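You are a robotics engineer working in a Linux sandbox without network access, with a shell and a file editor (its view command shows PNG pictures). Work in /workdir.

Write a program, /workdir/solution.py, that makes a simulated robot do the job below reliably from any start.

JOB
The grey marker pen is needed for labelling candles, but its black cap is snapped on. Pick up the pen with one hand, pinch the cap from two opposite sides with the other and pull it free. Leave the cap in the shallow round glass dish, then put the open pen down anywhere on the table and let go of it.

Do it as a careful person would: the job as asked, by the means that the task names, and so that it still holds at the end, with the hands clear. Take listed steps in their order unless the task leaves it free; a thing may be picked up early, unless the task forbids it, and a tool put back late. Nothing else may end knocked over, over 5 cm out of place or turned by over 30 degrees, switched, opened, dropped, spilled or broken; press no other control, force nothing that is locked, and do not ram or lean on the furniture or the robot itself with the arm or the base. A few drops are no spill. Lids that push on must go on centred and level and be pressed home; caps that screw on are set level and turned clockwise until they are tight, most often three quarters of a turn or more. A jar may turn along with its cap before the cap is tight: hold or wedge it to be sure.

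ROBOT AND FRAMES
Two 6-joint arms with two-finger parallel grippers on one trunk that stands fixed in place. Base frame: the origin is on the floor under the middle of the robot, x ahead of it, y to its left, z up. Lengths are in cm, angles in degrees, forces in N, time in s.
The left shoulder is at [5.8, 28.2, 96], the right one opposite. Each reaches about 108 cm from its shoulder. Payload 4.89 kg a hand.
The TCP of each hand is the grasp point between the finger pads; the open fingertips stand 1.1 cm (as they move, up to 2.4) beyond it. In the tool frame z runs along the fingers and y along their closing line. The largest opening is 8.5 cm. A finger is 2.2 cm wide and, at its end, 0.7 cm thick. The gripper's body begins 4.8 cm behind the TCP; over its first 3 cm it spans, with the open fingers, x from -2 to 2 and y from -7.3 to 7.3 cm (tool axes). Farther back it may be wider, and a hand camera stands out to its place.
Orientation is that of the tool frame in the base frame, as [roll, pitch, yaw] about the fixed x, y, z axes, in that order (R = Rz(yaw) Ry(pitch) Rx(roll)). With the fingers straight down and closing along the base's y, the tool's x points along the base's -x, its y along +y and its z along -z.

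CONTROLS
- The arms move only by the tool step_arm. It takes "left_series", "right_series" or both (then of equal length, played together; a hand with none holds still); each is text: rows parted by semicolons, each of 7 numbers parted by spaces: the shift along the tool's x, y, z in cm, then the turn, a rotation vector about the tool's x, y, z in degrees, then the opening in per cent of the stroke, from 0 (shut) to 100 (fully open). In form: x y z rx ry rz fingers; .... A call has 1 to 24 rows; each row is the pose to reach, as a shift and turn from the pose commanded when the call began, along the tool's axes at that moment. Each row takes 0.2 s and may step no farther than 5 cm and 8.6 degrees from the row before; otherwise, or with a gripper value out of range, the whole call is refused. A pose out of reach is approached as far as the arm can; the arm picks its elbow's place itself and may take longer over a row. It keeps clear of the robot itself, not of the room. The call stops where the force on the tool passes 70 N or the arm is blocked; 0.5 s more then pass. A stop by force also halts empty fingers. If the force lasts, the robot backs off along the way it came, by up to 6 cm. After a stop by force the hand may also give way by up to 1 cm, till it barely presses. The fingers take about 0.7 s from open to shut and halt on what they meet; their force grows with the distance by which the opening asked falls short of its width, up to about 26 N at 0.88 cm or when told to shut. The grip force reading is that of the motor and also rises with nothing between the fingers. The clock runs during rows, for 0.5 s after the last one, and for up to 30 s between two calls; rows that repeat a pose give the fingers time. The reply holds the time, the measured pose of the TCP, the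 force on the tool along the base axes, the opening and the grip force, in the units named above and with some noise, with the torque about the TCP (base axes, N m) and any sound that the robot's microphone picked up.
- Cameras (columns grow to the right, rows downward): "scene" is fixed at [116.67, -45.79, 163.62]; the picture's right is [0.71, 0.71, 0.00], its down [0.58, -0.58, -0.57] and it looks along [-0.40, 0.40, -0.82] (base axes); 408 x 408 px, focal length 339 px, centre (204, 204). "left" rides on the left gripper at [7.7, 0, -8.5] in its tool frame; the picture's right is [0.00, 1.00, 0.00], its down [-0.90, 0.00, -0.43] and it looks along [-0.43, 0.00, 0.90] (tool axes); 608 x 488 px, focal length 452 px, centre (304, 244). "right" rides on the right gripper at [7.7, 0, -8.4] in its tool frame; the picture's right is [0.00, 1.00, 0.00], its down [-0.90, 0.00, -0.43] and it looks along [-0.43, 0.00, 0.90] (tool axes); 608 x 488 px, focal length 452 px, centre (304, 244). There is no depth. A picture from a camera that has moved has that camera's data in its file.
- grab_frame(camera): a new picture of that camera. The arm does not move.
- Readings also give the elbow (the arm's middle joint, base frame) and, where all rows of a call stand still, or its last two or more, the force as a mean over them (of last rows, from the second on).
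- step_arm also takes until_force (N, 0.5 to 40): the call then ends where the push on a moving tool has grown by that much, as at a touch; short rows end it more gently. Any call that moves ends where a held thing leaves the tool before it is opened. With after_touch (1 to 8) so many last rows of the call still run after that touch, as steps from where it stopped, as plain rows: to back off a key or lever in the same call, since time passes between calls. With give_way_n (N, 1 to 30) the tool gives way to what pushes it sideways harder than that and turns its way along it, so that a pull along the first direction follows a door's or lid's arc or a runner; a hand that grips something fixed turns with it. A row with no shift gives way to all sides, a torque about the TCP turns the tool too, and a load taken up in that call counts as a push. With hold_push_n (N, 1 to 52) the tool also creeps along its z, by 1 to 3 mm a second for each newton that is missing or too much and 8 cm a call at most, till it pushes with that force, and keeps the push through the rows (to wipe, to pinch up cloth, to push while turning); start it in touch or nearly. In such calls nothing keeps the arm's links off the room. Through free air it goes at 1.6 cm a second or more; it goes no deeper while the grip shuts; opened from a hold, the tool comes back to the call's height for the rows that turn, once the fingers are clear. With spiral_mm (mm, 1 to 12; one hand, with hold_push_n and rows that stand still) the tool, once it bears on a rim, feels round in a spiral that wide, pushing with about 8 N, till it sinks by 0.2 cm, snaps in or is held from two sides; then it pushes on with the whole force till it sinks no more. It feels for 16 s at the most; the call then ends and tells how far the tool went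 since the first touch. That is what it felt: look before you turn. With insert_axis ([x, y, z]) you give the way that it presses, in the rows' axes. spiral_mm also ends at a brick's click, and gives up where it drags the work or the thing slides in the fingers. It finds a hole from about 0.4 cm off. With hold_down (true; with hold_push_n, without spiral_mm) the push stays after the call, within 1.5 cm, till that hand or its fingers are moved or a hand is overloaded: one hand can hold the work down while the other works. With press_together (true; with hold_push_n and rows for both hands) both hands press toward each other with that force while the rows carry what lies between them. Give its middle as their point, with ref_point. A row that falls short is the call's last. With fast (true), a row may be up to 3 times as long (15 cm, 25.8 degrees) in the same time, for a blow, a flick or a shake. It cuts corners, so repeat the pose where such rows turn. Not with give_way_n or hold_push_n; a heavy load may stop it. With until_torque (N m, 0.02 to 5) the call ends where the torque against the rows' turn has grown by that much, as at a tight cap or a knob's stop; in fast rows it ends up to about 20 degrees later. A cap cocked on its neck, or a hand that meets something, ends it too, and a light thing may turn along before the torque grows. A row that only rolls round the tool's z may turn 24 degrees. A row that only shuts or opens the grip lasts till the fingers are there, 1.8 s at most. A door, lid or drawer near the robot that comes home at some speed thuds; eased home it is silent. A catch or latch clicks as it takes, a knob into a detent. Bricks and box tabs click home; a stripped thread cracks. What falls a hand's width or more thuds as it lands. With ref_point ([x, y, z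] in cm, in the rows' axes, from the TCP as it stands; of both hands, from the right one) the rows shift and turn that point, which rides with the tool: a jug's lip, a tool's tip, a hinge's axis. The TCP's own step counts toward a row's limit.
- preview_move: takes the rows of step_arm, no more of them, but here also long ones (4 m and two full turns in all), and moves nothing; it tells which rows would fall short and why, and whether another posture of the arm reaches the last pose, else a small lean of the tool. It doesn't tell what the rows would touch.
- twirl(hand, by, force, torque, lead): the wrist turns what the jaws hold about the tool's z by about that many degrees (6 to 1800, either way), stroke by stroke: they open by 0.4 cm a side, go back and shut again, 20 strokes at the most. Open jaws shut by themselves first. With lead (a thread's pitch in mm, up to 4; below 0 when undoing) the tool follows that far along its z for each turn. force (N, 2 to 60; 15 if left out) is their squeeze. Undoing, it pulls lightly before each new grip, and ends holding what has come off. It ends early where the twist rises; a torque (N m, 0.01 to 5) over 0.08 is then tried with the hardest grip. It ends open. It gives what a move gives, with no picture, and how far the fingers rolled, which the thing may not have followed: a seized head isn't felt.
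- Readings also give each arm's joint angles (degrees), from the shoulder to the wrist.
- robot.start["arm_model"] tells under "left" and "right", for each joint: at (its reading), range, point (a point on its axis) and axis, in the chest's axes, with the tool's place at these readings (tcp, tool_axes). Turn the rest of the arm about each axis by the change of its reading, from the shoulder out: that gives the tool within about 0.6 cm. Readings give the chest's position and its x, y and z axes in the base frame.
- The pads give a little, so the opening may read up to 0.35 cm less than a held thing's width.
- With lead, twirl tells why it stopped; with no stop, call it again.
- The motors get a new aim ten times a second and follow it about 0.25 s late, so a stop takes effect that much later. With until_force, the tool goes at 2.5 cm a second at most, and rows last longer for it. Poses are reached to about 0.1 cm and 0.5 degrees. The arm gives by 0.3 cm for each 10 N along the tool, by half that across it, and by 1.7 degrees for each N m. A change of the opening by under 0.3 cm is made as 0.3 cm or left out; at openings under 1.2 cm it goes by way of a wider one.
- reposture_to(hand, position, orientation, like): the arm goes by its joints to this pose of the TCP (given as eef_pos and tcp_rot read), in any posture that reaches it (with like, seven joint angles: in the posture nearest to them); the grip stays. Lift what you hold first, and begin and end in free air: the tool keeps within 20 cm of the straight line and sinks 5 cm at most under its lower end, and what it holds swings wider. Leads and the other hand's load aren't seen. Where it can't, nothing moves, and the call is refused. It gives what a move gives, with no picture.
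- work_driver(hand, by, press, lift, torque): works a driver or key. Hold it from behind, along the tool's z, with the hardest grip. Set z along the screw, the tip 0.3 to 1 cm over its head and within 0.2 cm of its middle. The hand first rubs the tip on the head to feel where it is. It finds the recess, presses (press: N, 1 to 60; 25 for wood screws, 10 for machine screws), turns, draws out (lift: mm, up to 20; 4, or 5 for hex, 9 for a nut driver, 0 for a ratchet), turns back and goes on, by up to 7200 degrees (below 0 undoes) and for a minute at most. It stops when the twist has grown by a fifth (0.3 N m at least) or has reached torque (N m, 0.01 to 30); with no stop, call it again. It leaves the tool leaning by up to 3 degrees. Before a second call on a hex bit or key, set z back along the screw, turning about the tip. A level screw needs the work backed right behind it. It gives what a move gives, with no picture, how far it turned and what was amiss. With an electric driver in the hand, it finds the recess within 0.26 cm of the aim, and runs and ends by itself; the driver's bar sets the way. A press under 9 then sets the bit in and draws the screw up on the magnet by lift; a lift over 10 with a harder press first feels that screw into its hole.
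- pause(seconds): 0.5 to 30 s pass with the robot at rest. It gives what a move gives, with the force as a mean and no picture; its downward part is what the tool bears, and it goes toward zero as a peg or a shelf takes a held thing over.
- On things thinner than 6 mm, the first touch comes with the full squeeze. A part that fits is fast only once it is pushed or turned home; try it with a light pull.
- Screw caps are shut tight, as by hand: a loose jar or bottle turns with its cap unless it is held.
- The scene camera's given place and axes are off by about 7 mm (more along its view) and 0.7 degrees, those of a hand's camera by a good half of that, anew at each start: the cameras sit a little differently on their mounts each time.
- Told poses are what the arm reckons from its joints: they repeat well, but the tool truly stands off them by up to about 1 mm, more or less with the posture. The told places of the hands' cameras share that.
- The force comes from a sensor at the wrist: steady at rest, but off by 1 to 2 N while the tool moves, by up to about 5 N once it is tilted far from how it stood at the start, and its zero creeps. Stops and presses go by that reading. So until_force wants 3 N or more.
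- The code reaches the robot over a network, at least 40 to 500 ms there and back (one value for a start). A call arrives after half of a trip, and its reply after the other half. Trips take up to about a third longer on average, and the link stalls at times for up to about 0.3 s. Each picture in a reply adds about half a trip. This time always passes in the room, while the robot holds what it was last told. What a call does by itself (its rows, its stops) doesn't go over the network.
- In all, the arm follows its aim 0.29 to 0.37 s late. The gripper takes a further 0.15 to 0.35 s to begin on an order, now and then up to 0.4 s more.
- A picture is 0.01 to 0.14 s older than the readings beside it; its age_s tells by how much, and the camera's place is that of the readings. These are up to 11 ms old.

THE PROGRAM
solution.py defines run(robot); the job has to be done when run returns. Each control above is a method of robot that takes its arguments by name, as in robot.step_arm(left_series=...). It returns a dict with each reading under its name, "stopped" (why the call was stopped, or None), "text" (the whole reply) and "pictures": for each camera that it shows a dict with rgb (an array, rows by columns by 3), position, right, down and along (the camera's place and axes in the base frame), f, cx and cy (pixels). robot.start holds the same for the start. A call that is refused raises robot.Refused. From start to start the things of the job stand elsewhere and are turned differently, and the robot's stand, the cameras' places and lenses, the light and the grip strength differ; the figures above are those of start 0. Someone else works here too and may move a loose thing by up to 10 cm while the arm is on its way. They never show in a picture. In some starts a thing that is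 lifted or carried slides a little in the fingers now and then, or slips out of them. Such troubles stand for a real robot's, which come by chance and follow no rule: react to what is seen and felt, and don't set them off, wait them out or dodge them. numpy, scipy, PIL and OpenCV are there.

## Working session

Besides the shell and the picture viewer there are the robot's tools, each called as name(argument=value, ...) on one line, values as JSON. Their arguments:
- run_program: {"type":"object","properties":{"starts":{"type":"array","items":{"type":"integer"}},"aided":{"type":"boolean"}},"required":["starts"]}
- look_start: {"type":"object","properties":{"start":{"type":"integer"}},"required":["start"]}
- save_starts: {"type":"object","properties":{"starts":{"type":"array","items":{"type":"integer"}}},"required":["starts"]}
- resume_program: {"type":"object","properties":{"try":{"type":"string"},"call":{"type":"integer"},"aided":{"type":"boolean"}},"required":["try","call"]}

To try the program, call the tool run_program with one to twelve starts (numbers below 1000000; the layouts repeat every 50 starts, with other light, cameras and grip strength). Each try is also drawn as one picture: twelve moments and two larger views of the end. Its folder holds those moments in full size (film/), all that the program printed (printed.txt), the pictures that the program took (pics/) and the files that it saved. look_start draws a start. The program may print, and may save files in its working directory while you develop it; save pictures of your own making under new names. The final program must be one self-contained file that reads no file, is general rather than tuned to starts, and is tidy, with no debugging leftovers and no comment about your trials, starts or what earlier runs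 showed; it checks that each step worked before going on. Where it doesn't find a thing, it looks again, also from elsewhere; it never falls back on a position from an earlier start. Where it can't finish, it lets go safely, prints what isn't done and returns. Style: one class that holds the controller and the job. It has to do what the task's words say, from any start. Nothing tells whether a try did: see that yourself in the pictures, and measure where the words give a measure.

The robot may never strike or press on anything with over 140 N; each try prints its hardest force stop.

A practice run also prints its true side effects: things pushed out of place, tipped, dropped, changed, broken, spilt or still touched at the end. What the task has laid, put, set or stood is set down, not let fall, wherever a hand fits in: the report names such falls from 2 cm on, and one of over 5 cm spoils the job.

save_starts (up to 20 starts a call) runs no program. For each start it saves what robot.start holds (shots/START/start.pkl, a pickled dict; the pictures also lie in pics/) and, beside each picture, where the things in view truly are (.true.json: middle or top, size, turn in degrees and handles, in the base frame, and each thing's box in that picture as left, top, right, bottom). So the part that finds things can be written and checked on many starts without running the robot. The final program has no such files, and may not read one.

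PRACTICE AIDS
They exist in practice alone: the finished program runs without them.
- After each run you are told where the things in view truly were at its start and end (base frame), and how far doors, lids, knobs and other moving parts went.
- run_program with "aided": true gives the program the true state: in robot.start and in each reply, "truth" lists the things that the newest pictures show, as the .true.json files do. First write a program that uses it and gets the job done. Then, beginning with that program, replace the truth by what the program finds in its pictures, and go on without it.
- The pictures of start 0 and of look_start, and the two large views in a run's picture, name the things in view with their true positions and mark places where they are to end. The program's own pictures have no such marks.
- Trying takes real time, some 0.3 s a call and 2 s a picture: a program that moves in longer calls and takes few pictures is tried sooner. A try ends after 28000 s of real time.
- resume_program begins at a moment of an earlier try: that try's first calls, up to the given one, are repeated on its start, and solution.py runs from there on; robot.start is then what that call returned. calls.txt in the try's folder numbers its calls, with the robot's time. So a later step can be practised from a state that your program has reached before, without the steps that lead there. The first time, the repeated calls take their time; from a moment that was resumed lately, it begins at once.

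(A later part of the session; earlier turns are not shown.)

```bash
cd /workdir; cat dev/p2.py
```

```text
# ---------------------------------------------------------------------------------------------
# Pictures

def make_view(hand, picture, mount, shapes):
    """A picture with its camera's pose; its mask leaves out what the given balls hide."""
    rgb = np.asarray(picture["rgb"], np.uint8)
    axes = Rotation.from_matrix(np.column_stack([picture["right"], picture["down"], picture["along"]]))
    view = SimpleNamespace(hand=hand, told=(np.array(picture["position"]), axes.as_matrix()), f=picture["f"],
                           centre=np.array([picture["cx"], picture["cy"]]) - 0.5,
                           grey=cv2.cvtColor(rgb, cv2.COLOR_RGB2GRAY), mask=np.ones(rgb.shape[:2], np.uint8))
    remount(view, mount)
    for centres, radii, _ in shapes:
        depths = (centres - view.at) @ view.axes[:, 2]
        for pixel, radius, depth in zip(project(view, centres), radii, depths):
            if depth > radius + 2:
                cv2.circle(view.mask, tuple(int(p) for p in pixel), int(view.f * (radius + 0.15) / depth), 0, -1)
    log = np.log(cv2.GaussianBlur(rgb.astype(np.float32), (0, 0), 0.7) + 20)
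    view.light = log.mean(-1)
    view.level = np.percentile(view.light[::4, ::4], 75)
    view.tint = cv2.convertScaleAbs(2.5 * log - 2 * view.light[..., None], alpha=60)
    blue = log[..., 2] - (log[..., 0] + log[..., 1]) / 2
    view.blue = np.uint8(100 * np.clip((blue - np.median(blue[view.light >= view.level]) - 0.1) / 0.15, 0, 1))
    return view


def remount(view, mount):
    """Correct the told pose of the camera by the shift and turn of its mount."""
    at, axes = view.told
    view.at = at + axes @ mount[:3]
    view.axes = axes @ Rotation.from_rotvec(mount[3:], degrees=True).as_matrix()


def project(view, points):
    local = (points - view.at) @ view.axes
    return local[..., :2] / np.maximum(local[..., 2:], 1e-3) * view.f + view.centre


def rays(view, pixels):
    flat = (pixels - view.centre) / view.f
    return np.concatenate([flat, np.ones_like(flat[..., :1])], -1) @ view.axes.T


def at_height(view, pixels, z):
    ray = rays(view, pixels)
    return view.at + ray * ((z - view.at[2]) / np.minimum(ray[..., 2], -1e-3))[..., None]


def plane_to_picture(view, z):
    lens = np.array([[view.f, 0, view.centre[0]], [0, view.f, view.centre[1]], [0, 0, 1]])
    return lens @ view.axes.T @ np.array([[1, 0, -view.at[0]], [0, 1, -view.at[1]], [0, 0, z - view.at[2]]])


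def warp(image, homography, shape):
    return cv2.warpPerspective(image, homography, shape[::-1], flags=cv2.INTER_LINEAR | cv2.WARP_INVERSE_MAP)


def from_above(view, image, cells, z):
    """The image as it falls on a level lattice of cells at height z."""
    (x, y), step = cells[0, 0], cells[1, 0, 0] - cells[0, 0, 0]
    return warp(image, plane_to_picture(view, z) @ [[0, step, x], [step, 0, y], [0, 0, 1]], cells.shape[:2])


def sample(image, pixels):
    """The image's values at any array of pixel places; zero outside it."""
    flat = pixels.reshape(-1, 2).astype(np.float32)
    table = np.pad(flat, ((0, -len(flat) % 1024), (0, 0))).reshape(-1, 1024, 2)
    values = cv2.remap(image, table, None, cv2.INTER_LINEAR).reshape((-1,) + image.shape[2:])
    return values[:len(flat)].reshape(pixels.shape[:-1] + image.shape[2:])


def gradient(image):
    return np.stack([cv2.Sobel(image, cv2.CV_32F, 1, 0), cv2.Sobel(image, cv2.CV_32F, 0, 1)], -1) / 8


def showing(views, point, count):
    """Some of the views that show the point: near ones, from directions as different as may be."""
    def worth(view):
        sight = unit(point - view.at)
        return min((length(sight - unit(point - other.at)) for other in chosen), default=1) / length(point - view.at)

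    views, chosen = [view for view in views if sample(view.mask, project(view, point))], []
    for _ in range(min(count, len(views))):
        chosen.append(max(views, key=worth))
    return chosen


def mount_shift(views, turn):
    """The camera's shift on its mount, from where the edges of the open fingers show."""
    edges = np.median([gradient(np.log(view.grey + np.float32(12))) for view in views], 0).astype(np.float32)
    camera = SimpleNamespace(told=(CAMERA_AT, CAMERA_AXES), f=views[0].f, centre=views[0].centre)
    remount(camera, np.r_[0, 0, 0, turn])
    outline = np.array([[(-1.1, 4.26, 0.4), (-1.1, 4.26, -1.6), (0, -1, 0)],
                        [(0.5, 4.26, 1.1), (-0.5, 4.26, 1.1), (0, -1, 0)],
                        [(0.93, 4.35, 0.93), (0.93, 4.9, 0.93), (1, 0, 1)]])
    first, last, outward = np.concatenate([outline, outline * [1, -1, 1]]).transpose(1, 0, 2)
    points = np.linspace(first, last, 12, axis=1)
    normal = unit(project(camera, last) - project(camera, first))[:, ::-1] * [1, -1]
    normal *= np.sign(dot(normal, project(camera, first + 0.1 * outward) - project(camera, first)))[:, None]
    shift = np.zeros(3)
    for reach, step, blur in ((1.2, 0.08, 2.5), (0.12, 0.015, 1.0)):
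        trials = shift + lattice([-reach] * 3, [reach + step / 2] * 3, step).reshape(-1, 3)
        pixels = project(camera, points - (trials @ CAMERA_AXES.T)[:, None, None])
        rise = dot(sample(cv2.GaussianBlur(edges, (0, 0), blur), pixels), normal[:, None])
        shift = trials[np.sqrt(np.maximum(rise, 0)).mean((1, 2)).argmax()]
    return shift


def calibrate(views):
    """How both cameras sit on their mounts: turns from matched features, shifts from the fingers."""
    def miss(one, two, first, second):
        baseline, ray = two.at - one.at, rays(two, second)
        plane, other_plane = np.cross(baseline, rays(one, first)), np.cross(baseline, ray)
        scale = np.hypot(length(plane @ two.axes[:, :2]), length(other_plane @ one.axes[:, :2]))
        return dot(plane, ray) * one.f / scale

    def misses(turns):
        mounts["left"][3:], mounts["right"][3:] = turns[:3], turns[3:]
        for view in views:
            remount(view, mounts[view.hand])
        return np.concatenate([miss(*pair) for pair in pairs] + [turns])

    sift, features, pairs = cv2.SIFT_create(900, contrastThreshold=0.02), [], []
    for view in views:
        spots, looks = sift.detectAndCompute(view.grey, view.mask)
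        if len(spots) >= 8:
            features.append((view, np.array([spot.pt for spot in spots]) - 0.25, looks))
    for (one, spots, looks), (two, other_spots, other_looks) in itertools.combinations(features, 2):
        if 4 < length(one.at - two.at) < 40:
            nearest = cv2.BFMatcher().knnMatch(looks, other_looks, 2)
            matches = [a for a, b in nearest if a.distance < 0.7 * b.distance]
            first, second = spots[[m.queryIdx for m in matches]], other_spots[[m.trainIdx for m in matches]]
            near = np.abs(miss(one, two, first, second)) < 15
            if near.sum() >= 8:
                pairs.append((one, two, first[near], second[near]))
    mounts, turns = {hand: np.zeros(6) for hand in OTHER}, np.zeros(6)
    for scale in (1.5, 0.5, 0.4):
        for hand, mount in mounts.items():
            mount[:3] = mount_shift([view for view in views if view.hand == hand], mount[3:])
        turns = least_squares(misses, turns, loss="cauchy", f_scale=scale, max_nfev=12).x
        misses(turns)
    return mounts


def edge_points(view, views, scale=0.67, window=(7, 7)):
    """Where the view's edges lie in the room, by sweeping a level plane through its neighbours."""
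    def texture(of):
        grey = cv2.GaussianBlur(of.grey.astype(np.float32), (0, 0), 0.6)
        grey = np.log(cv2.resize(grey, None, fx=scale, fy=scale, interpolation=cv2.INTER_AREA) + 25)
        mask = cv2.resize(of.mask, grey.shape[::-1], interpolation=cv2.INTER_NEAREST)
        detail = grey - cv2.GaussianBlur(grey, (0, 0), 2.5)
        return grey, mask, mask * detail / np.sqrt(cv2.blur(detail ** 2, window) + 0.008 ** 2)

    grey, mask, own = texture(view)
    strength = length(gradient(grey))
    edge = (strength > np.maximum(0.016, 0.7 * cv2.dilate(strength, None))) & (cv2.erode(mask, np.ones((9, 9))) > 0)
    index = np.flatnonzero(edge)
    pixels = (np.argwhere(edge)[:, ::-1] + 0.5) / scale - 0.5
    neighbours = sorted(views, key=lambda other: length(other.at - view.at))[1:5]
    shrink = np.array([[scale, 0, scale / 2 - 0.5], [0, scale, scale / 2 - 0.5], [0, 0, 1]])
    heights = view.at[2] - 1 / np.linspace(1 / (view.at[2] - 40), 1 / max(view.at[2] - 106, 16), 90)
    match = np.empty((len(heights), len(neighbours), len(index)), np.float32)
    for n, other in enumerate(neighbours):
        pattern = texture(other)[2]
        for k, z in enumerate(heights):
            link = shrink @ plane_to_picture(other, z) @ np.linalg.inv(shrink @ plane_to_picture(view, z))
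            seen = warp(pattern, link, own.shape)
            power = cv2.blur(seen * seen, window).ravel()[index] + 0.1
            match[k, n] = cv2.blur(seen * own, window).ravel()[index] / np.sqrt(power)
    match = np.sort(match, 1)[:, -2:].mean(1) / np.sqrt(cv2.blur(own * own, window).ravel()[index] + 0.1)
    levels, level = np.arange(len(heights)), match[1:-1].argmax(0) + 1
    below, best, above = (match[level + k, np.arange(len(index))] for k in (-1, 0, 1))
    rival = np.where(np.abs(levels[:, None] - level) > 4, match, 0).max(0)
    sure = (best > 0.65) & (best > rival + 0.08) & (best > np.maximum(below, above))
    level = level + 0.5 * (below - above) / np.minimum(below - 2 * best + above, -1e-6)
    return at_height(view, pixels[sure], np.interp(level[sure], levels, heights))


def point_cloud(views):
    """The edge points on which at least three views agree."""
    clouds = [edge_points(view, views) for view in views]
    points = np.concatenate(clouds)
    votes = sum(cKDTree(cloud).query(points, distance_upper_bound=0.45)[0] < 1 for cloud in clouds)
    return points[(votes >= 3) & (points > MAP_LOW).all(1) & (points < MAP_HIGH).all(1)]


def peaks(scores, apart, count):
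    """The indices of the highest scores that lie some cells apart."""
    tops = np.argwhere((scores == ndimage.maximum_filter(scores, 2 * apart + 1)) & (scores > 0))
    return sorted(map(tuple, tops), key=lambda index: -scores[index])[:count]


def table_height(points):
    """The lowest height at which many of the points lie; the feet of things show a little above it."""
    counts, heights = np.histogram(points[:, 2], np.arange(MAP_LOW[2], MAP_HIGH[2], 0.2))
    counts = ndimage.gaussian_filter1d(counts, 1.5)
    return heights[min(index for index, in peaks(counts - counts.max() / 2, 2, 9))] - 0.25


def rim_scores(views, centres):
    """How clearly the views show the dish's rim, a thin dark ring, around each of these centres."""
    spokes, found, seen = heading(np.arange(0, 360, 6), 0), 0, 25
    for view in views:
        rings = [project(view, centres[:, None] + spokes * (DISH_RADII[1] + d)) for d in (-0.3, 0, 0.3)]
        inner, middle, outer = (sample(view.light, ring) for ring in rings)
        clear = sample(view.mask, rings[0]) * sample(view.mask, rings[2])
        found += (np.tanh(np.maximum(np.minimum(inner, outer) - middle, 0) / 0.07) * clear).sum(1)
        seen += clear.sum(1)
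    return found / seen


def find_rim(views, low, high, z, doubt):
    """The centre of the dish's rim, within a rectangle and at height z give or take `doubt`, and its score."""
    step = 0.15
    cells = lattice(low, high, step)

    def moved(image, offset):
        return cv2.warpAffine(image, np.c_[np.eye(2), offset[1::-1] / step], image.shape[::-1])

    maps = [(from_above(view, view.light, cells, z),
             from_above(view, cv2.erode(view.mask, np.ones((9, 9)), borderValue=0), cells, z)) for view in views]
    maps = [(light, mask) for light, mask in maps if mask.any()]
    votes = np.zeros(cells.shape[:2], np.float32)
    for spoke in heading(np.arange(0, 180, 9), 0):
        line, seen = np.zeros_like(votes), 0.5
        for light, mask in maps:
            dip = np.minimum(moved(light, 0.3 * spoke), moved(light, -0.3 * spoke)) - light
            line += np.tanh(np.maximum(dip, 0) / 0.07) * mask
            seen += mask
        line = np.minimum(cv2.dilate(line / seen, np.ones((2, 2))), 0.55)
        votes += moved(line, DISH_RADII[1] * spoke) + moved(line, -DISH_RADII[1] * spoke)
    fits = [(None, 0.0)]
    for index in peaks(votes, 12, 4):
        near = showing(views, np.r_[cells[index], z], 8) or views[:8]
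        fits.append(climb(lambda c: rim_scores(near, c), np.r_[cells[index], z], (0.15, 0.15, doubt), 6, 150))
    return max(fits, key=lambda fit: fit[1])


def pen_scores(views, middles, axes, span, blur):
    """How well the views show this part of the pen at each place of the cap's middle and each axis.

    The cap and the nib are dark; the barrel is light, has an outline and bears blue letters.
    """
    middles, axes = middles[:, None], axes[:, None]

    def along(first, last, count):
        return middles + axes * np.linspace(first, last, count)[:, None]

    found, seen = 0, 1.0
    for view in views:
        def read(image, points):
            pixels = project(view, points)
            return np.float32(sample(image, pixels)), sample(view.mask, pixels)

        def rise(image, points, offset):
            (outer, outer_clear), (inner, inner_clear) = read(image, points + offset), read(image, points - offset)
            return outer - inner, outer_clear * inner_clear

        def dark_border(points, offset):
            step, clear = rise(view.light, points, offset)
            return np.tanh(step / 0.6), clear

        def outline(points, offset):
            step, clear = rise(view.tint, points, offset)
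            runs = step.reshape(len(step), -1, 3, 3).mean(2)
            return np.repeat(np.tanh(length(runs) / 9), 3, 1), clear

        def end(t, outward, radius, bend):
            """Three points on the curved line where a part ends."""
            bulge = bend * radius * np.abs(slant) * lengthen * np.array([[0.87], [1], [0.87]])
            return along(t, t, 1) + side * radius * np.array([[-0.5], [0], [0.5]]) + axes * bulge, \
                outward * axes * gap * lengthen

        sight = unit(along(np.mean(span), 0, 1) - view.at)
        side, slant = unit(np.cross(axes, sight)), dot(axes, sight)[..., None]
        gap = np.maximum(blur, 1.3 * length(along(np.mean(span), 0, 1) - view.at)[..., None] / view.f)
        lengthen = 1 / np.sqrt(1.01 - slant ** 2)
        cues = []
        if span == BARREL:
            cues += [dark_border(along(-0.1, 0.7, 3) + s * side * 0.15, s * side * (gap + 0.1)) for s in (1, -1)]
            neck = along(NECK, NECK, 1) + axes * slant * lengthen * np.where(slant > 0, 0.17, 0.42)
            cues.append(dark_border(neck, axes * gap * lengthen))
        else:
            tip, mouth = span[0], span[0] + CAP[1] - CAP[0]
            cues += [dark_border(along(tip + 0.65, mouth - 0.15, 6) + s * side * PEN_RADIUS, s * side * gap)
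                     for s in (1, -1)]
            cues.append(dark_border(*end(tip, -1, 0.42, -1)))
            cues.append(dark_border(*end(mouth, 1, PEN_RADIUS, 1 if span == CAP else np.sign(slant))))
            tone, clear = read(view.light, along(tip + 0.65, mouth - 0.35, 6))
            cues.append((np.clip((view.level - 0.6 - tone) / 0.4, -1, 1), clear))
        if span != CAP:
            for first, last in ((2.2, 6.6), (7.0, 11.2)):
                cues += [outline(along(first, last, 9) + s * side * 0.52, s * side * gap * 0.8) for s in (1, -1)]
            cues.append(outline(*end(BARREL[1], 1, 0.38, 1)))
            tone, clear = read(view.light, along(2.2, 11.2, 12))
            cues.append((np.clip((tone - view.level + 0.9) / 0.4, -1, 1), clear))
            letters = along(3.1, 6.1, 8)
            blue = np.array([read(view.blue, letters + side * d)[0] for d in (-0.35, 0, 0.35, -0.65 - gap, 0.65 + gap)])
            cues.append((0.015 * (blue[:3].max(0) - blue[3:].max(0)), read(view.light, letters)[1]))
        found += sum((value * clear).mean(1) for value, clear in cues)
        seen += sum(0.7 * clear.mean(1) + 0.3 for _, clear in cues)
    return found / seen


def fit_pen(views, pen, span, spread, normal=UP, table=0.0):
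    """The pose near this one that fits the views best, and its score.

    It leans to an axis that is square to `normal`, and to lying on the table if it is near that.
    """
    def score(ends):
        middles, axes = ends[:, :3], unit(ends[:, 3:] - ends[:, :3])
        height = (middles + np.mean(span) * axes)[:, 2] - table - PEN_RADIUS
        doubt = 0.08 * np.tanh(np.abs(axes @ normal) / 0.15) + 0.2 * np.tanh(np.abs(height) / 0.4)
        return pen_scores(views, middles, axes, span, blur) - doubt

    ends = np.r_[pen[:3], pen[:3] + span[1] * heading(*pen[3:])]
    for blur, share in ((0.35, 1.0), (0.17, 0.45), (0.09, 0.2)):
        ends, _ = climb(score, ends, np.full(6, share * spread), 8)
    axis = unit(ends[3:] - ends[:3])
    return np.r_[ends[:3], yaw_dip(axis)], pen_scores(views, ends[None, :3], axis[None], span, 0.17)[0]


def best_shift(view, pen, span, across, reach, step):
    """The shift of a part, within reach along its axis and across it, that one view shows best."""
    axis = heading(*pen[3:])
    shifts = lattice(np.negative(reach), reach, step).reshape(-1, 2) @ [axis, across]
    scores = sum(pen_scores([view], pen[:3] + shifts, axis + 0 * shifts, span, blur * step) for blur in (2, 5))
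    return shifts[scores.argmax()]


def best_swing(views, pen, span, pivot, normal):
    """The pose that the views show best of a part that may have slid, and swung about a pivot."""
    turn, along, across = (lattice((-45, -8, -2), (45, 9, 3), 1).reshape(-1, 3) * (4, 0.35, 0.3)).T[..., None]
    axis = heading(*pen[3:])
    axes = Rotation.from_rotvec(turn * normal, degrees=True).apply(axis)
    middles = pivot + axes * (along + dot(pen[:3] - pivot, axis)) + across * np.cross(normal, axes)
    best = pen_scores(views, middles, axes, span, 0.35).argmax()
    return np.r_[middles[best], yaw_dip(axes[best])]


def toward_mouth(views, cap):
    """The same pose of the cap with its axis toward the mouth; the closed end is a little narrower."""
    axis, radii, widening = heading(*cap[3:]), np.arange(0.2, 0.8, 0.04), 0
    for view, end, flank in itertools.product(views, (1, -1), (1, -1)):
        side = flank * unit(np.cross(axis, cap[:3] - view.at))
        points = cap[:3] + end * np.linspace(1.6, 1.8, 5)[:, None, None] * axis + radii[:, None] * side
        rises = np.diff(sample(view.light, project(view, points)).mean(0))
        widening += end * np.average(radii[1:], weights=np.maximum(rises, 1e-4) ** 2)
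    return cap if widening > 0 else np.r_[cap[:3], yaw_dip(-axis)]


def dark_bars(views, cells, heights, size):
    """For each height and each cell, how much a dark bar of this size stands out there at its best yaw."""
    patch, kernels = lattice((-3, -3), (3.1, 3.1), 0.25), []
    for yaw in range(0, 180, 15):
        beyond = np.abs(patch @ heading([yaw, yaw + 90], 0)[:, :2].T) - np.divide(size, 2)
        inside, around = (beyond < 0).all(-1), (beyond < (1.3, 1)).all(-1) & (beyond > (0.6, 0.45)).any(-1)
        kernels.append(inside / inside.sum() - around / around.sum())
    darks = [np.clip((view.level - 0.45 - view.light) / 0.5, 0, 1).astype(np.float32) * view.mask for view in views]
    scores = []
    for z in heights:
        count = np.sum([from_above(view, view.mask, cells, z) for view in views], 0)
        dark = sum(from_above(view, dark, cells, z) for view, dark in zip(views, darks)) / np.maximum(count, 2)
        scores.append(np.max([cv2.filter2D(dark.astype(np.float32), -1, kernel) for kernel in kernels], 0))
    return np.array(scores)


def find_part(views, low, high, table, span, bonus):
    """The pose and score of a part of the pen that lies within a rectangle, on the table or on a thing.

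    Dark bars the size of the cap, or of the nib, tell where to try; `bonus` favours likely places.
    """
    size, middle, least = ((1.1, 0.3), 0.35, 0.08) if span == BARREL else ((3.2, 0.8), 0, 0.3)
    cells, heights, yaws, guesses = lattice(low, high, 0.25), table + HEIGHTS, np.arange(0, 360, 3), []
    bars = dark_bars(views, cells, heights, size)
    for index in peaks(bars.max(0) - least, 4, 100):
        spot = np.r_[cells[index], heights[bars[(..., *index)].argmax()]]
        near, pens = showing(views, spot, 8), np.c_[spot - middle * heading(yaws, 0), yaws, 0 * yaws]
        if len(near) >= 2:
            scores = pen_scores(near, pens[:, :3], heading(yaws, 0), span, 0.3) + bonus(pens, span)
            guesses.append((scores.max(), near, pens[scores.argmax()]))
    guesses.sort(key=lambda guess: -guess[0])
    fits = [fit_pen(near, pen, span, 0.4, UP, table) for _, near, pen in guesses[:5]]
    fits = [(pen, score + bonus(pen[None], span)[0]) for pen, score in fits]
    return max(fits, key=lambda fit: fit[1], default=(None, 0.0))
```

```bash
cd /workdir; sed -n 1,450p dev/p3.py
```

```text
# ---------------------------------------------------------------------------------------------
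# The controller and the job

class Uncapper:
    """Does the job with two arms. A step that fails raises RuntimeError, which says what is amiss."""

    def __init__(self, robot):
        self.robot, self.reading = robot, robot.start
        chest, models = np.array(robot.start["chest position"]), robot.start["arm_model"]
        self.arms = {hand: SimpleNamespace(side=side, base=chest + models[hand]["point"][0],
                                           limits=np.array(models[hand]["range"])[JOINTS])
                     for hand, side in (("left", -1), ("right", 1))}
        self.opening = dict.fromkeys(OTHER, STROKE)
        self.load = dict.fromkeys(OTHER)
        self.mounts = {hand: np.zeros(6) for hand in OTHER}
        self.table = self.dish = self.points = self.distances = self.bare = self.inland = None
        self.lying, self.misses = {}, Counter()
        self.surveys, self.first_views, self.untouched = 0, [], True
        self.bringer, self.near = "right", True
        self.steps = [("the cap is not pulled off", self.uncap), ("the cap is not in the dish", self.deliver_cap),
                      ("the open pen is not put down", self.put_pen_down)]

    # Readings ----------------------------------------------------------------------------------

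    def pose(self, hand):
        axes = Rotation.from_euler("xyz", self.reading[hand + "_tcp_rot"], degrees=True).as_matrix()
        return np.array(self.reading[hand + "_eef_pos"]), axes

    def joints(self, hand):
        return np.array(self.reading[hand + "_joint angles"])[JOINTS]

    def width(self, hand):
        return float(np.clip(self.reading[hand + "_gripper_width"], 0, STROKE))

    def shape(self, hand, load=None):
        return robot_shape(self.arms[hand], self.joints(hand), self.width(hand), load)

    def held_pose(self, hand):
        """The pose of the part in this hand: the cap's middle, yaw and dip."""
        (tcp, axes), load = self.pose(hand), self.load[hand]
        return np.r_[tcp + axes @ load.at, yaw_dip(axes @ load.axis)]

    def hold(self, hand, pen, span, grip):
        """Note that this hand holds that part of the pen, which has the given pose."""
        self.load[hand] = as_load(pen, span, grip, *self.pose(hand))

    def note_fall(self, hand, span):
        """Note that this part of the hand's load now lies under where it was held."""
        x, y, _, yaw, _ = self.held_pose(hand)
        for part in (CAP, BARREL) if span == HUNG else (span,):
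            self.lying[part] = np.r_[x, y, self.table + PEN_RADIUS, yaw, 0]

    def note_parting(self):
        """Note that the pen, held by both hands, has come apart."""
        if all(load and load.span == PEN for load in self.load.values()):
            for load in self.load.values():
                load.span = CAP if load.grip.spot < CAP[1] else BARREL

    def holder(self, *spans):
        return next((hand for hand, load in self.load.items() if load and load.span in spans), None)

    def holds(self, hand, grip):
        """Whether the hand holds its load with about this grip."""
        now = self.load[hand] and self.load[hand].grip
        return bool(now) and abs(now.spot - grip.spot) < 1.5 and abs(now.lean - grip.lean) < 45

    def look(self, hand):
        picture = self.robot.grab_frame(camera=hand)["pictures"][hand]
        return make_view(hand, picture, self.mounts[hand], [self.shape(each) for each in OTHER])

    # The room ----------------------------------------------------------------------------------

    def draw_map(self, pen):
        """Turn the edge points, less the dish and the pen, into three maps of distances.

        They tell how far the clutter is, how far the bare table goes on, and how far its edge is.
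        """
        halo = np.where(self.points[:, 2] > pen[2] - 0.3, 3.0, 1.7)
        points = self.points[cKDTree(stretch(pen, PEN)).query(self.points)[0] > halo]
        in_dish = (length(points[:, :2] - self.dish[:2]) < DISH_RADII[1] + 0.8) & (points[:, 2] < self.table + 3)
        points[in_dish, 2] = self.table
        cells = ((points - MAP_LOW) / CELL).astype(int)
        size = ((MAP_HIGH - MAP_LOW) / CELL).astype(int)
        tops = np.zeros(size[:2])
        np.maximum.at(tops, tuple(cells[:, :2].T), points[:, 2])
        patches = ndimage.label(ndimage.binary_dilation(tops > 0), np.ones((3, 3)))[0]
        tops[np.bincount(patches.ravel())[patches] < 40] = 0
        vessels = ndimage.binary_fill_holes(ndimage.binary_closing(tops > self.table + 6, np.ones((5, 5))))
        wicks = ndimage.distance_transform_edt(vessels, sampling=CELL) > 4.1
        wicks &= length(lattice(MAP_LOW[:2], MAP_HIGH[:2], CELL) - stretch(pen, PEN).mean(0)[:2]) > 5
        tops = np.maximum(tops, wicks * (self.table + WICK))
        solid = np.where(tops > self.table + 1, tops, 0)[..., None] > MAP_LOW[2] + CELL * (np.arange(size[2]) + 0.25)
        self.distances = ndimage.distance_transform_edt(~solid, sampling=CELL)
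        top = cv2.fillConvexPoly(np.zeros(size[:2], np.uint8), cv2.convexHull(cv2.findNonZero(np.uint8(tops > 0))), 1)
        self.bare = ndimage.distance_transform_edt((top > 0) & (tops == 0), sampling=CELL)
        self.inland = ndimage.distance_transform_edt(top, sampling=CELL)

    @staticmethod
    def read_map(grid, points):
        cells = (points[..., :grid.ndim] - MAP_LOW[:grid.ndim]) / CELL - 0.5
        return ndimage.map_coordinates(grid, np.moveaxis(cells, -1, 0), order=1, mode="nearest")

    def floor(self, points):
        """The height of the table, or of the dish, under these points."""
        radius = length(points[..., :2] - self.dish[:2])
        return self.table + np.interp(radius, [*DISH_RADII, 4.8, 5.2], [*DISH_HEIGHTS, DISH_HEIGHTS[1], 0])

    def novelty(self, pens, span):
        """A bonus for the match of a part: for lying where the table was bare, and not where a look-alike was."""
        if self.untouched:
            return np.zeros(len(pens))
        points = stretch(pens, span)
        bonus = 0.15 * ((self.read_map(self.bare, points) > 0.5) & (points[..., 2] < self.table + 1.4)).mean(-1)
        if span != PEN:
            views = showing(self.first_views, points.mean((0, 1)), 8)
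            bonus -= np.maximum(pen_scores(views, pens[:, :3], heading(*pens[:, 3:].T), span, 0.25) - 0.3, 0)
        return bonus

    def hazard(self, points):
        """The cost of holding a part at these points: high up, over clutter or near the edge it is easily lost."""
        bare, inland = self.read_map(self.bare, points), self.read_map(self.inland, points)
        return 0.15 * (points[..., 2] - self.table) + 4 * np.exp(-bare / 3) + 14 * np.exp(-inland / 4)

    def bare_spot(self):
        """A roomy spot of the table, not far from the robot's middle."""
        cells = lattice(MAP_LOW[:2], MAP_HIGH[:2], CELL)
        worth = np.minimum(self.bare, 8) - 0.08 * cells[..., 0] - 0.08 * np.abs(cells[..., 1])
        return cells[np.unravel_index(worth.argmax(), worth.shape)]

    # Planning ----------------------------------------------------------------------------------

    def crowding(self, hand, q, width, load, rival=None, landing=False, moving=False):
        """The cost of postures: it grows as the arm nears the room, the other arm or its limits.

        On landing, the fingertips and the load may come down on the table or the dish. On the move, the
        postures form paths: what may lie between two of them counts too, and a wide berth is wished.
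        """
        arm = self.arms[hand]
        centres, radii, wishes = robot_shape(arm, q, width, load)
        unseen = (length(np.gradient(centres, axis=-3)) / 2) ** 2 if moving else np.zeros(1)
        others, other_radii, _ = rival or self.shape(OTHER[hand], self.load[OTHER[hand]])
        near, others = np.float32(centres), np.float32(np.swapaxes(others, -1, -2))
        squares = np.float32(dot(near, near) - unseen)[..., None] + (others ** 2).sum(-2, keepdims=True)
        gaps = (np.sqrt(np.maximum(squares - 2 * near @ others, 0)) - np.float32(other_radii)).min(-1) - radii - 0.6
        if self.distances is not None:
            clutter = np.sqrt(np.maximum(self.read_map(self.distances, centres) ** 2 - unseen, 0)) - radii
            heights = centres[..., 2] - self.floor(centres) - radii + 2 * landing * (radii < 1)
            gaps = np.min([gaps, clutter, 1.5 * heights], 0)
        play = np.minimum(q - arm.limits[:, 0], arm.limits[:, 1] - q).min(-1)
        play = np.minimum(play, 55 - np.abs(q[..., 4] - 90))
        room = np.concatenate([gaps / wishes, (play[..., None] - 1)], -1)
        unease = np.exp(-np.maximum(room, 0))
        costs = (unease + 4 * unease ** 5).sum(-1) + 10 * moving * np.exp(-np.maximum(gaps.min(-1), 0) / 2.5)
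        return costs + BLOCKED * ((room < 0).any(-1) + np.maximum(-room, 0).sum(-1))

    def pose_cost(self, hand, tcps, axes, width, load, **options):
        """The cost of going to some poses, which lie along the last but one axis of `tcps`."""
        q, slack = inverse(self.arms[hand], tcps, axes)
        costs = self.crowding(hand, q, width, load, **options) + np.exp(-np.maximum(slack, 0))
        costs += BLOCKED * (slack < 0.25) * (1.25 - slack) + BLOCKED * (np.abs(q[..., 5] - q[..., :1, 5]) > 150)
        return costs.max(-1) + 0.3 * costs.mean(-1) + length(q[..., 0, :] - self.joints(hand)) / 200

    def approach_cost(self, hand, tcp, axes, width, rival):
        """The cost of closing in on a grip."""
        tcps = tcp[:, None] - axes[:, None, :, 2] * np.array([[0], [2], [STANDOFF]])
        return self.pose_cost(hand, tcps, axes[:, None], width, None, rival=rival, landing=True)

    def settle(self, tcp, axes, width, load):
        """The place straight below or above at which the fingertips or the load touch down."""
        balls = tool_shape(width, load)
        balls = balls[balls[:, 3] < 1]
        centres = tcp[..., None, :] + balls[:, :3] @ np.swapaxes(axes, -1, -2)
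        return tcp - UP * (centres[..., 2] - self.floor(centres) - balls[:, 3]).min(-1)[..., None]

    def landing(self, hand, load, pen, roll):
        """The pose that sets the load down from this pose, and the cost of that."""
        tcp, axes = carry_pose(load, pen, roll)
        low = self.settle(tcp, axes, 2.0, load)
        tcps = low[:, None] + UP * np.array([[0], [2], [STANDOFF]])
        middle = low + axes @ (load.at + np.mean(load.span) * load.axis)
        fall = middle[:, 2] - self.floor(middle) - PEN_RADIUS
        cost = self.pose_cost(hand, tcps, axes[:, None], SNUG, load, landing=True)
        return low, axes, cost + 2 * fall + 25 * np.maximum(fall - 1.4, 0)

    @staticmethod
    def cheapest(cost, starts, spread, what, rounds=22, count=240):
        """The cheapest choice found from these starts, as arrays of one value each."""
        plans = [climb(lambda trials: -cost(*trials.T), start, spread, rounds, count) for start in starts]
        choice, score = max(plans, key=lambda plan: plan[1])
        if -score >= BLOCKED:
            raise RuntimeError("there is no room or reach to " + what)
        return choice[:, None]

    def spilling(self, hand, axes):
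        """The cost of pointing the pen down so steeply that a loose cap might slide off."""
        if self.holder(HUNG) != hand:
            return np.zeros(axes.shape[:-2])
        return BLOCKED * np.maximum(-yaw_dip(axes @ self.load[hand].axis)[1] - SAFE_SLOPE, 0)

    def plan_look(self, hand, pen, span, inward, distance):
        """Two poses from which the hand's camera has a free view of a stretch, one from either side."""
        others, radii, _ = self.shape(OTHER[hand])
        points, sides = stretch(pen, span)[::2], np.array([1, -1])
        offsets = others - points[:, None]
        aim = span[inward < 0] + inward * min(distance / 3, (span[1] - span[0]) / 2)

        def poses(tilt, fan, lean, back, yaw):
            turn = np.stack([0 * yaw] * 3 + [yaw, 0 * yaw], -1)
            grip = Grip(aim, inward, lean[:, None], -back[:, None])
            return grip_pose((pen + turn)[:, None], grip, tilt[:, None] - fan[:, None] * sides)

        def cost(tilt, fan, lean, back, yaw):
            tcps, axes = poses(tilt, fan, lean, back, yaw)
            sights = (tcps + axes @ CAMERA_AT)[:, :, None] - points
            ahead = np.clip(np.einsum("nvpk,pbk->nvpb", unit(sights), offsets), 0, None)
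            hidden = (dot(offsets, offsets) - ahead ** 2 < (radii + 0.3) ** 2).any(-1)
            lines = points[:, None] + sights[..., None, :] * np.linspace(0.15, 0.7, 8)[:, None]
            hidden |= self.read_map(self.distances, lines).min(-1) < 0.3
            awkward = (tilt / 40) ** 2 + ((fan - 30 + distance / 3) / 7) ** 2 + (yaw / 12) ** 2
            awkward += np.hypot(1, (lean - 35) / 8) + np.hypot(1, (back - distance) / 2)
            total = self.pose_cost(hand, tcps, axes, OPEN, self.load[hand]) + self.spilling(hand, axes).max(-1)
            return total + 10 * hidden.mean((1, 2)) + awkward

        starts = [(0, 25, 35, distance, 0), (0, 20, 75, 25, 0)]
        tcps, axes = poses(*self.cheapest(cost, starts, (30, 5, 12, 4, 8), "look closely"))
        return zip(tcps[0], axes[0])

    def plan_grip(self, hand, pen, wish, rival, lying):
        """A grip on a lying or a held part, its pose and its cost. Only the former may differ from the wish."""
        width, freedom = (SNUG, 1.0) if lying else (OPEN, 0.1)

        def choice(tilt, spot, lean, depth):
            grip = Grip(wish.spot + spot, wish.inward, wish.lean + lean, wish.depth + depth)
            tcp, axes = grip_pose(pen, grip, tilt)
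            lowest = np.maximum(self.settle(tcp, axes, 1.0, None), self.settle(tcp, axes, width, None))
            upward = -grip_pose(pen, grip._replace(lean=0), tilt)[1][..., 2]
            lift = np.maximum(lowest[..., 2] - tcp[..., 2], 0) / np.maximum(upward[..., 2], 0.3)
            return grip, tcp + (lift - np.minimum(lift, 0.35))[..., None] * upward, axes, lift

        def cost(tilt, spot, lean, depth):
            grip, tcp, axes, lift = choice(tilt, spot, lean, depth)
            overlap = grip.depth * np.cos(np.radians(grip.lean)) + np.abs(np.sin(np.radians(grip.lean))) - lift
            change = (spot / 0.35) ** 2 + (lean / 15) ** 2 + (depth / 0.25) ** 2
            total = self.approach_cost(hand, tcp, axes, width, rival) + (tilt / 40) ** 2 + change / freedom ** 2
            return total + 10 * np.exp(-np.maximum(overlap, 0) / 0.2) + BLOCKED * (overlap < 0) * (1 - overlap)

        spread = (25, freedom / 3, 15 * freedom, freedom / 4)
        best = self.cheapest(cost, [(0, 0, 0, 0)], spread, "take hold")
        return *choice(*best[:, 0])[:3], cost(*best)[0]

    def plan_handover(self, giver, grip):
        """The pose in which one hand holds the pen low over bare table for the other's grip."""
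        taker, load = OTHER[giver], self.load[giver]

        def cost(x, y, z, yaw, dip, roll, tilt):
            pen = np.stack([x, y, z, yaw, dip], -1)
            (tcp, axes), (other_tcp, other_axes) = carry_pose(load, pen, roll), grip_pose(pen, grip, tilt)
            q = inverse(self.arms[giver], tcp, axes)[0][:, None]
            other_q = inverse(self.arms[taker], other_tcp, other_axes)[0][:, None]
            rival = robot_shape(self.arms[giver], q, 1.0, None)
            tcps = tcp[:, None] - axes[:, None, :, 2] * np.array([[0], [STANDOFF]])
            total = self.pose_cost(giver, tcps, axes[:, None], OPEN, load,
                                   rival=robot_shape(self.arms[taker], other_q, OPEN, None))
            tcps = other_tcp[:, None] + np.stack([0 * tcp, -STANDOFF * other_axes[..., 2],
                                                  -PULL * grip.inward * heading(yaw, dip)], 1)
            total += self.pose_cost(taker, tcps, other_axes[:, None], OPEN, None, rival=rival)
            total += self.hazard(stretch(pen, (PEN[0] - PULL, PEN[1]))).mean(-1)
            total += 0.25 * (z - self.table - 4 * np.sin(np.radians(dip)))
            return total + (tilt / 20) ** 2 + (dip / 16) ** 2 + BLOCKED * (np.abs(dip) > SAFE_SLOPE - 4)

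        starts = [(*self.bare_spot(), self.table + 12, yaw, 0, 0, 0) for yaw in (-135, -45, 45, 135)]
        choice = self.cheapest(cost, starts, (6, 8, 6, 30, 5, 30, 15), "pass the pen")[:, 0]
        return carry_pose(load, choice[:5], choice[5])

    def plan_laying(self, hand):
        """The pose that lays the hand's load on bare table, as flat as its grip allows."""
        load, now = self.load[hand], self.held_pose(hand)

        def pen(x, y, yaw, dip):
            return np.stack([x, y, self.table + 0 * x, yaw, dip], -1)

        def cost(x, y, yaw, dip, roll):
            bare = self.read_map(self.bare, stretch(pen(x, y, yaw, dip), load.span)).min(-1)
            total = self.landing(hand, load, pen(x, y, yaw, dip), roll)[2] + 0.2 * np.abs(dip)
            return total + 10 * np.exp(-bare / 3) + BLOCKED * (bare < 1) + 10 * np.tanh(roll / 30) ** 2

        starts = [(*self.bare_spot(), now[3] + turn, 0, 0) for turn in (-60, 60, 180)]
        x, y, yaw, dip, roll = self.cheapest(cost, starts, (6, 8, 40, 10, 20), "lay " + NAMES[load.span] + " down")
        tcp, axes, _ = self.landing(hand, load, pen(x, y, yaw, dip), roll)
        return tcp[0], axes[0]

    def plan_placing(self, hand, load):
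        """The poses above the dish and in it with which the held cap is set down, and their cost."""
        def cap(x, y, yaw, dip):
            return np.stack([x, y, self.table + 0 * x, yaw, dip], -1)

        def cost(x, y, yaw, dip, roll):
            toppling = heading(yaw, 0) * (CAP[1] * np.sign(dip) * (np.cos(np.radians(dip)) - 1))[:, None]
            out = length((stretch(cap(x, y, yaw, 0 * dip), CAP) + toppling[:, None] - self.dish)[..., :2]).max(-1)
            return self.landing(hand, load, cap(x, y, yaw, dip), roll)[2] + (out - CAP[1]) ** 2 + BLOCKED * (out > 3.4)

        bearing = yaw_dip(self.dish - self.arms[hand].base)[0]
        starts = [(*self.dish[:2], bearing + turn, 15, -0.7 * turn) for turn in (-40, -15, 15, 40)]
        best = self.cheapest(cost, starts, (0.7, 0.7, 12, 12, 15), "set the cap in the dish")
        tcp, axes, _ = self.landing(hand, load, cap(*best[:4]), best[4])
        return [(tcp[0] + STANDOFF * UP, axes[0]), (tcp[0], axes[0])], cost(*best)[0]

    def plan_tipping(self, hand, load):
        """Poses that bring the loose cap low over the dish and tip the pen till it slides off, and their cost."""
        def poses(x, y, yaw, roll, low, slope, steep, back):
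            zero = 0 * x
            heights = np.stack([low + 5, low, zero + 1, zero + 1.1, zero + 1.2], -1)
            slopes = np.stack([zero + SAFE_SLOPE - 2, zero + SAFE_SLOPE + 3, slope, (slope + steep) / 2, steep], -1)
            yaw = yaw[..., None] + 0 * slopes
            tips = np.stack(np.broadcast_arrays(x[..., None], y[..., None], self.table + 0.4 + heights), -1)
            tips -= heading(yaw, 0) * (back[..., None] * [0, 0, 0, 0.4, 1])[..., None]
            pens = np.concatenate([tips + heading(yaw, slopes) * load.span[0], np.stack([yaw + 180, -slopes], -1)], -1)
            return carry_pose(load, pens, roll[..., None])

        def cost(x, y, yaw, roll, low, slope, steep, back):
            landing = np.stack([x, y], -1) - heading(yaw, 0)[:, :2] * 1.6
            out = length(landing - self.dish[:2])
            total = self.pose_cost(hand, *poses(x, y, yaw, roll, low, slope, steep, back), 1.0, load, landing=True)
            total += 1.5 * out ** 2 + back ** 2 + (roll / 15) ** 2 + low / 2
            total += np.exp((slope - 30) / 2.5) + ((steep - 44) / 3) ** 2
            return total + BLOCKED * ((out > 3.2) | (slope < SAFE_SLOPE + 4) | (steep < 35) | (low < 1.2))

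        bearing = yaw_dip(self.dish - self.arms[hand].base)[0]
        starts = [(*self.dish[:2], bearing + turn, 0, 4, 29, 42, 0) for turn in (-20, 0, 20)]
        best = self.cheapest(cost, starts, (1, 1, 10, 10, 2, 3, 3, 0.7), "tip the cap into the dish")
        tcps, axes = poses(*best)
        return list(zip(tcps[0], axes[0])), cost(*best)[0]

    @staticmethod
    def dish_cost(plan, hand, load):
        try:
            return plan(hand, load)[1]
        except RuntimeError:
            return BLOCKED

    def plan_path(self, hand, goal):
        """Joint angles along a curve to the goal that keeps clear of everything."""
        start, load = self.joints(hand), self.load[hand]
        width = max(self.width(hand), self.opening[hand])

        def curve(bends, count):
            t = (1 - np.cos(np.linspace(0, np.pi, count)))[:, None] / 2
            bends = bends[..., None, :]
            return start + t * (goal - start) + 3 * t * (1 - t) * ((1 - t) * bends[..., :6] + t * bends[..., 6:])

        def cost(*bends):
            q = curve(np.stack(bends, -1), 26)
            tcps, axes, _ = forward(self.arms[hand], q)
            costs = self.crowding(hand, q, width, load, moving=True) + self.spilling(hand, axes)
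            strides = length(np.gradient(tcps, axis=1)) + 0.1 * length(np.gradient(q, axis=1))
            covered = np.cumsum(strides, 1)
            blocked = ((costs >= BLOCKED) & (covered > 1.5) & (covered < covered[:, -1:] - 1.5)).any(1)
            if load:
                costs += 0.4 * self.hazard(tcps + axes @ load.at)
            return dot(costs + 0.5, strides) / 30 + BLOCKED * blocked

        bends = np.zeros(12)
        if load or self.crowding(hand, curve(bends, 26), width, load, moving=True).max() > 2.5:
            bends = self.cheapest(cost, [bends], [8, 12, 12, 12, 10, 10] * 2, "move the %s arm" % hand)[:, 0]
        return curve(bends, 400)

    # Moving ------------------------------------------------------------------------------------

    def send(self, hand, tcps, axes, **options):
        """One call of step_arm through these poses."""
        tcp, frame = self.pose(hand)
        turns = Rotation.from_matrix(frame.T @ axes).as_rotvec(degrees=True)
        rows = np.c_[(tcps - tcp) @ frame, turns, np.full(len(tcps), 100 * self.opening[hand] / STROKE)]
        series = "; ".join(" ".join("%.3f" % value for value in row) for row in rows)
        self.reading = self.robot.step_arm(**{hand + "_series": series}, **options)
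        self.check_loads()

    def check_loads(self):
        """Follow what becomes of the loads: the cap pops off, fingers shut on nothing, a loose cap lands."""
        if "pop" in self.reading["text"]:
            self.note_parting()
        for hand, load in self.load.items():
            if load and self.width(hand) < 0.45:
                self.note_fall(hand, load.span)
                self.load[hand] = None
                raise RuntimeError("%s has slipped from the %s hand" % (NAMES[load.span], hand))
            if load and load.span == HUNG and "thud" in self.reading["text"]:
                self.note_fall(hand, CAP)
                load.span = BARREL
                raise RuntimeError("the cap has fallen off the nib")

    def follow(self, hand, tcps, axes, step, **options):
        """Play a finely sampled path, easing in and out; gives whether an awaited touch ended it."""
        turns = np.degrees(Rotation.from_matrix(axes[1:] @ np.swapaxes(axes[:-1], 1, 2)).magnitude())
        effort = np.r_[0, np.cumsum(np.maximum(length(np.diff(tcps, axis=0)) / step, turns / 6.5) + 1e-9)]
        calls = int(effort[-1] / 19) + 1
        share = effort[-1] / calls
        paces = np.r_[0.4, np.ones(int(share)), 0.45, 0.15]
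        for call in range(calls):
            rows = np.searchsorted(effort, share * (call + np.cumsum(paces) / paces.sum()) - 1e-6)
            self.send(hand, tcps[rows], axes[rows], **options)
            stopped, leant = self.reading["stopped"], "leant on" in self.reading["text"]
            if stopped and options and not leant:
                return True
            misses = length(tcps - self.pose(hand)[0])
            if stopped or leant or misses[rows[-1]] > 1.5:
                rows = np.searchsorted(effort, effort[misses.argmin()] - np.arange(0.5, 3, 0.5))
                self.send(hand, tcps[rows], axes[rows])
                raise RuntimeError("the %s arm was held up" % hand)
        return False

    def straight(self, hand, tcp, axes=None, step=2.0, **options):
        start, frame = self.pose(hand)
        turn = np.zeros(3) if axes is None else Rotation.from_matrix(frame.T @ axes).as_rotvec()
        t = np.linspace(0, 1, 200)[:, None]
        frames = frame @ Rotation.from_rotvec(t * turn).as_matrix()
        return self.follow(hand, start + t * (tcp - start), frames, step, **options)

    def shift(self, hand, offset, step=2.0):
        self.straight(hand, self.pose(hand)[0] + offset, None, step)

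    def swing(self, hand, q):
        """Move through free air to these joint angles."""
        if length(q - self.joints(hand)) > 1:
            tcps, axes, _ = forward(self.arms[hand], self.plan_path(hand, q))
            self.follow(hand, tcps, axes, 1.6 if self.holder(HUNG) == hand else 3.5)

    def travel(self, hand, tcp, axes):
        self.swing(hand, inverse(self.arms[hand], tcp, axes)[0])

    def make_way(self, hand, goal=None):
        """An empty hand goes to rest; a loaded one waits low over the table, well clear of the other's goal."""
        def cost(*q):
            q = np.stack(q, -1)
            tcp, axes, _ = forward(self.arms[hand], q)
            total = self.crowding(hand, q, OPEN, load) + self.spilling(hand, axes) + self.hazard(tcp + axes @ load.at)
            if goal:
                centres, radii, _ = robot_shape(other, inverse(other, *goal)[0], STROKE, self.load[OTHER[hand]])
                total += self.crowding(hand, q, OPEN, load, rival=(centres, radii + 7, None)) / 10
            return total + length(q - self.joints(hand)) / 50

        load, other = self.load[hand], self.arms[OTHER[hand]]
        self.swing(hand, self.cheapest(cost, [self.joints(hand)], [10] * 6, "make way")[:, 0] if load else REST)

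    def fingers(self, hand, opening):
        self.opening[hand] = opening
        tcp, axes = self.pose(hand)
        self.send(hand, tcp[None], axes[None])
```

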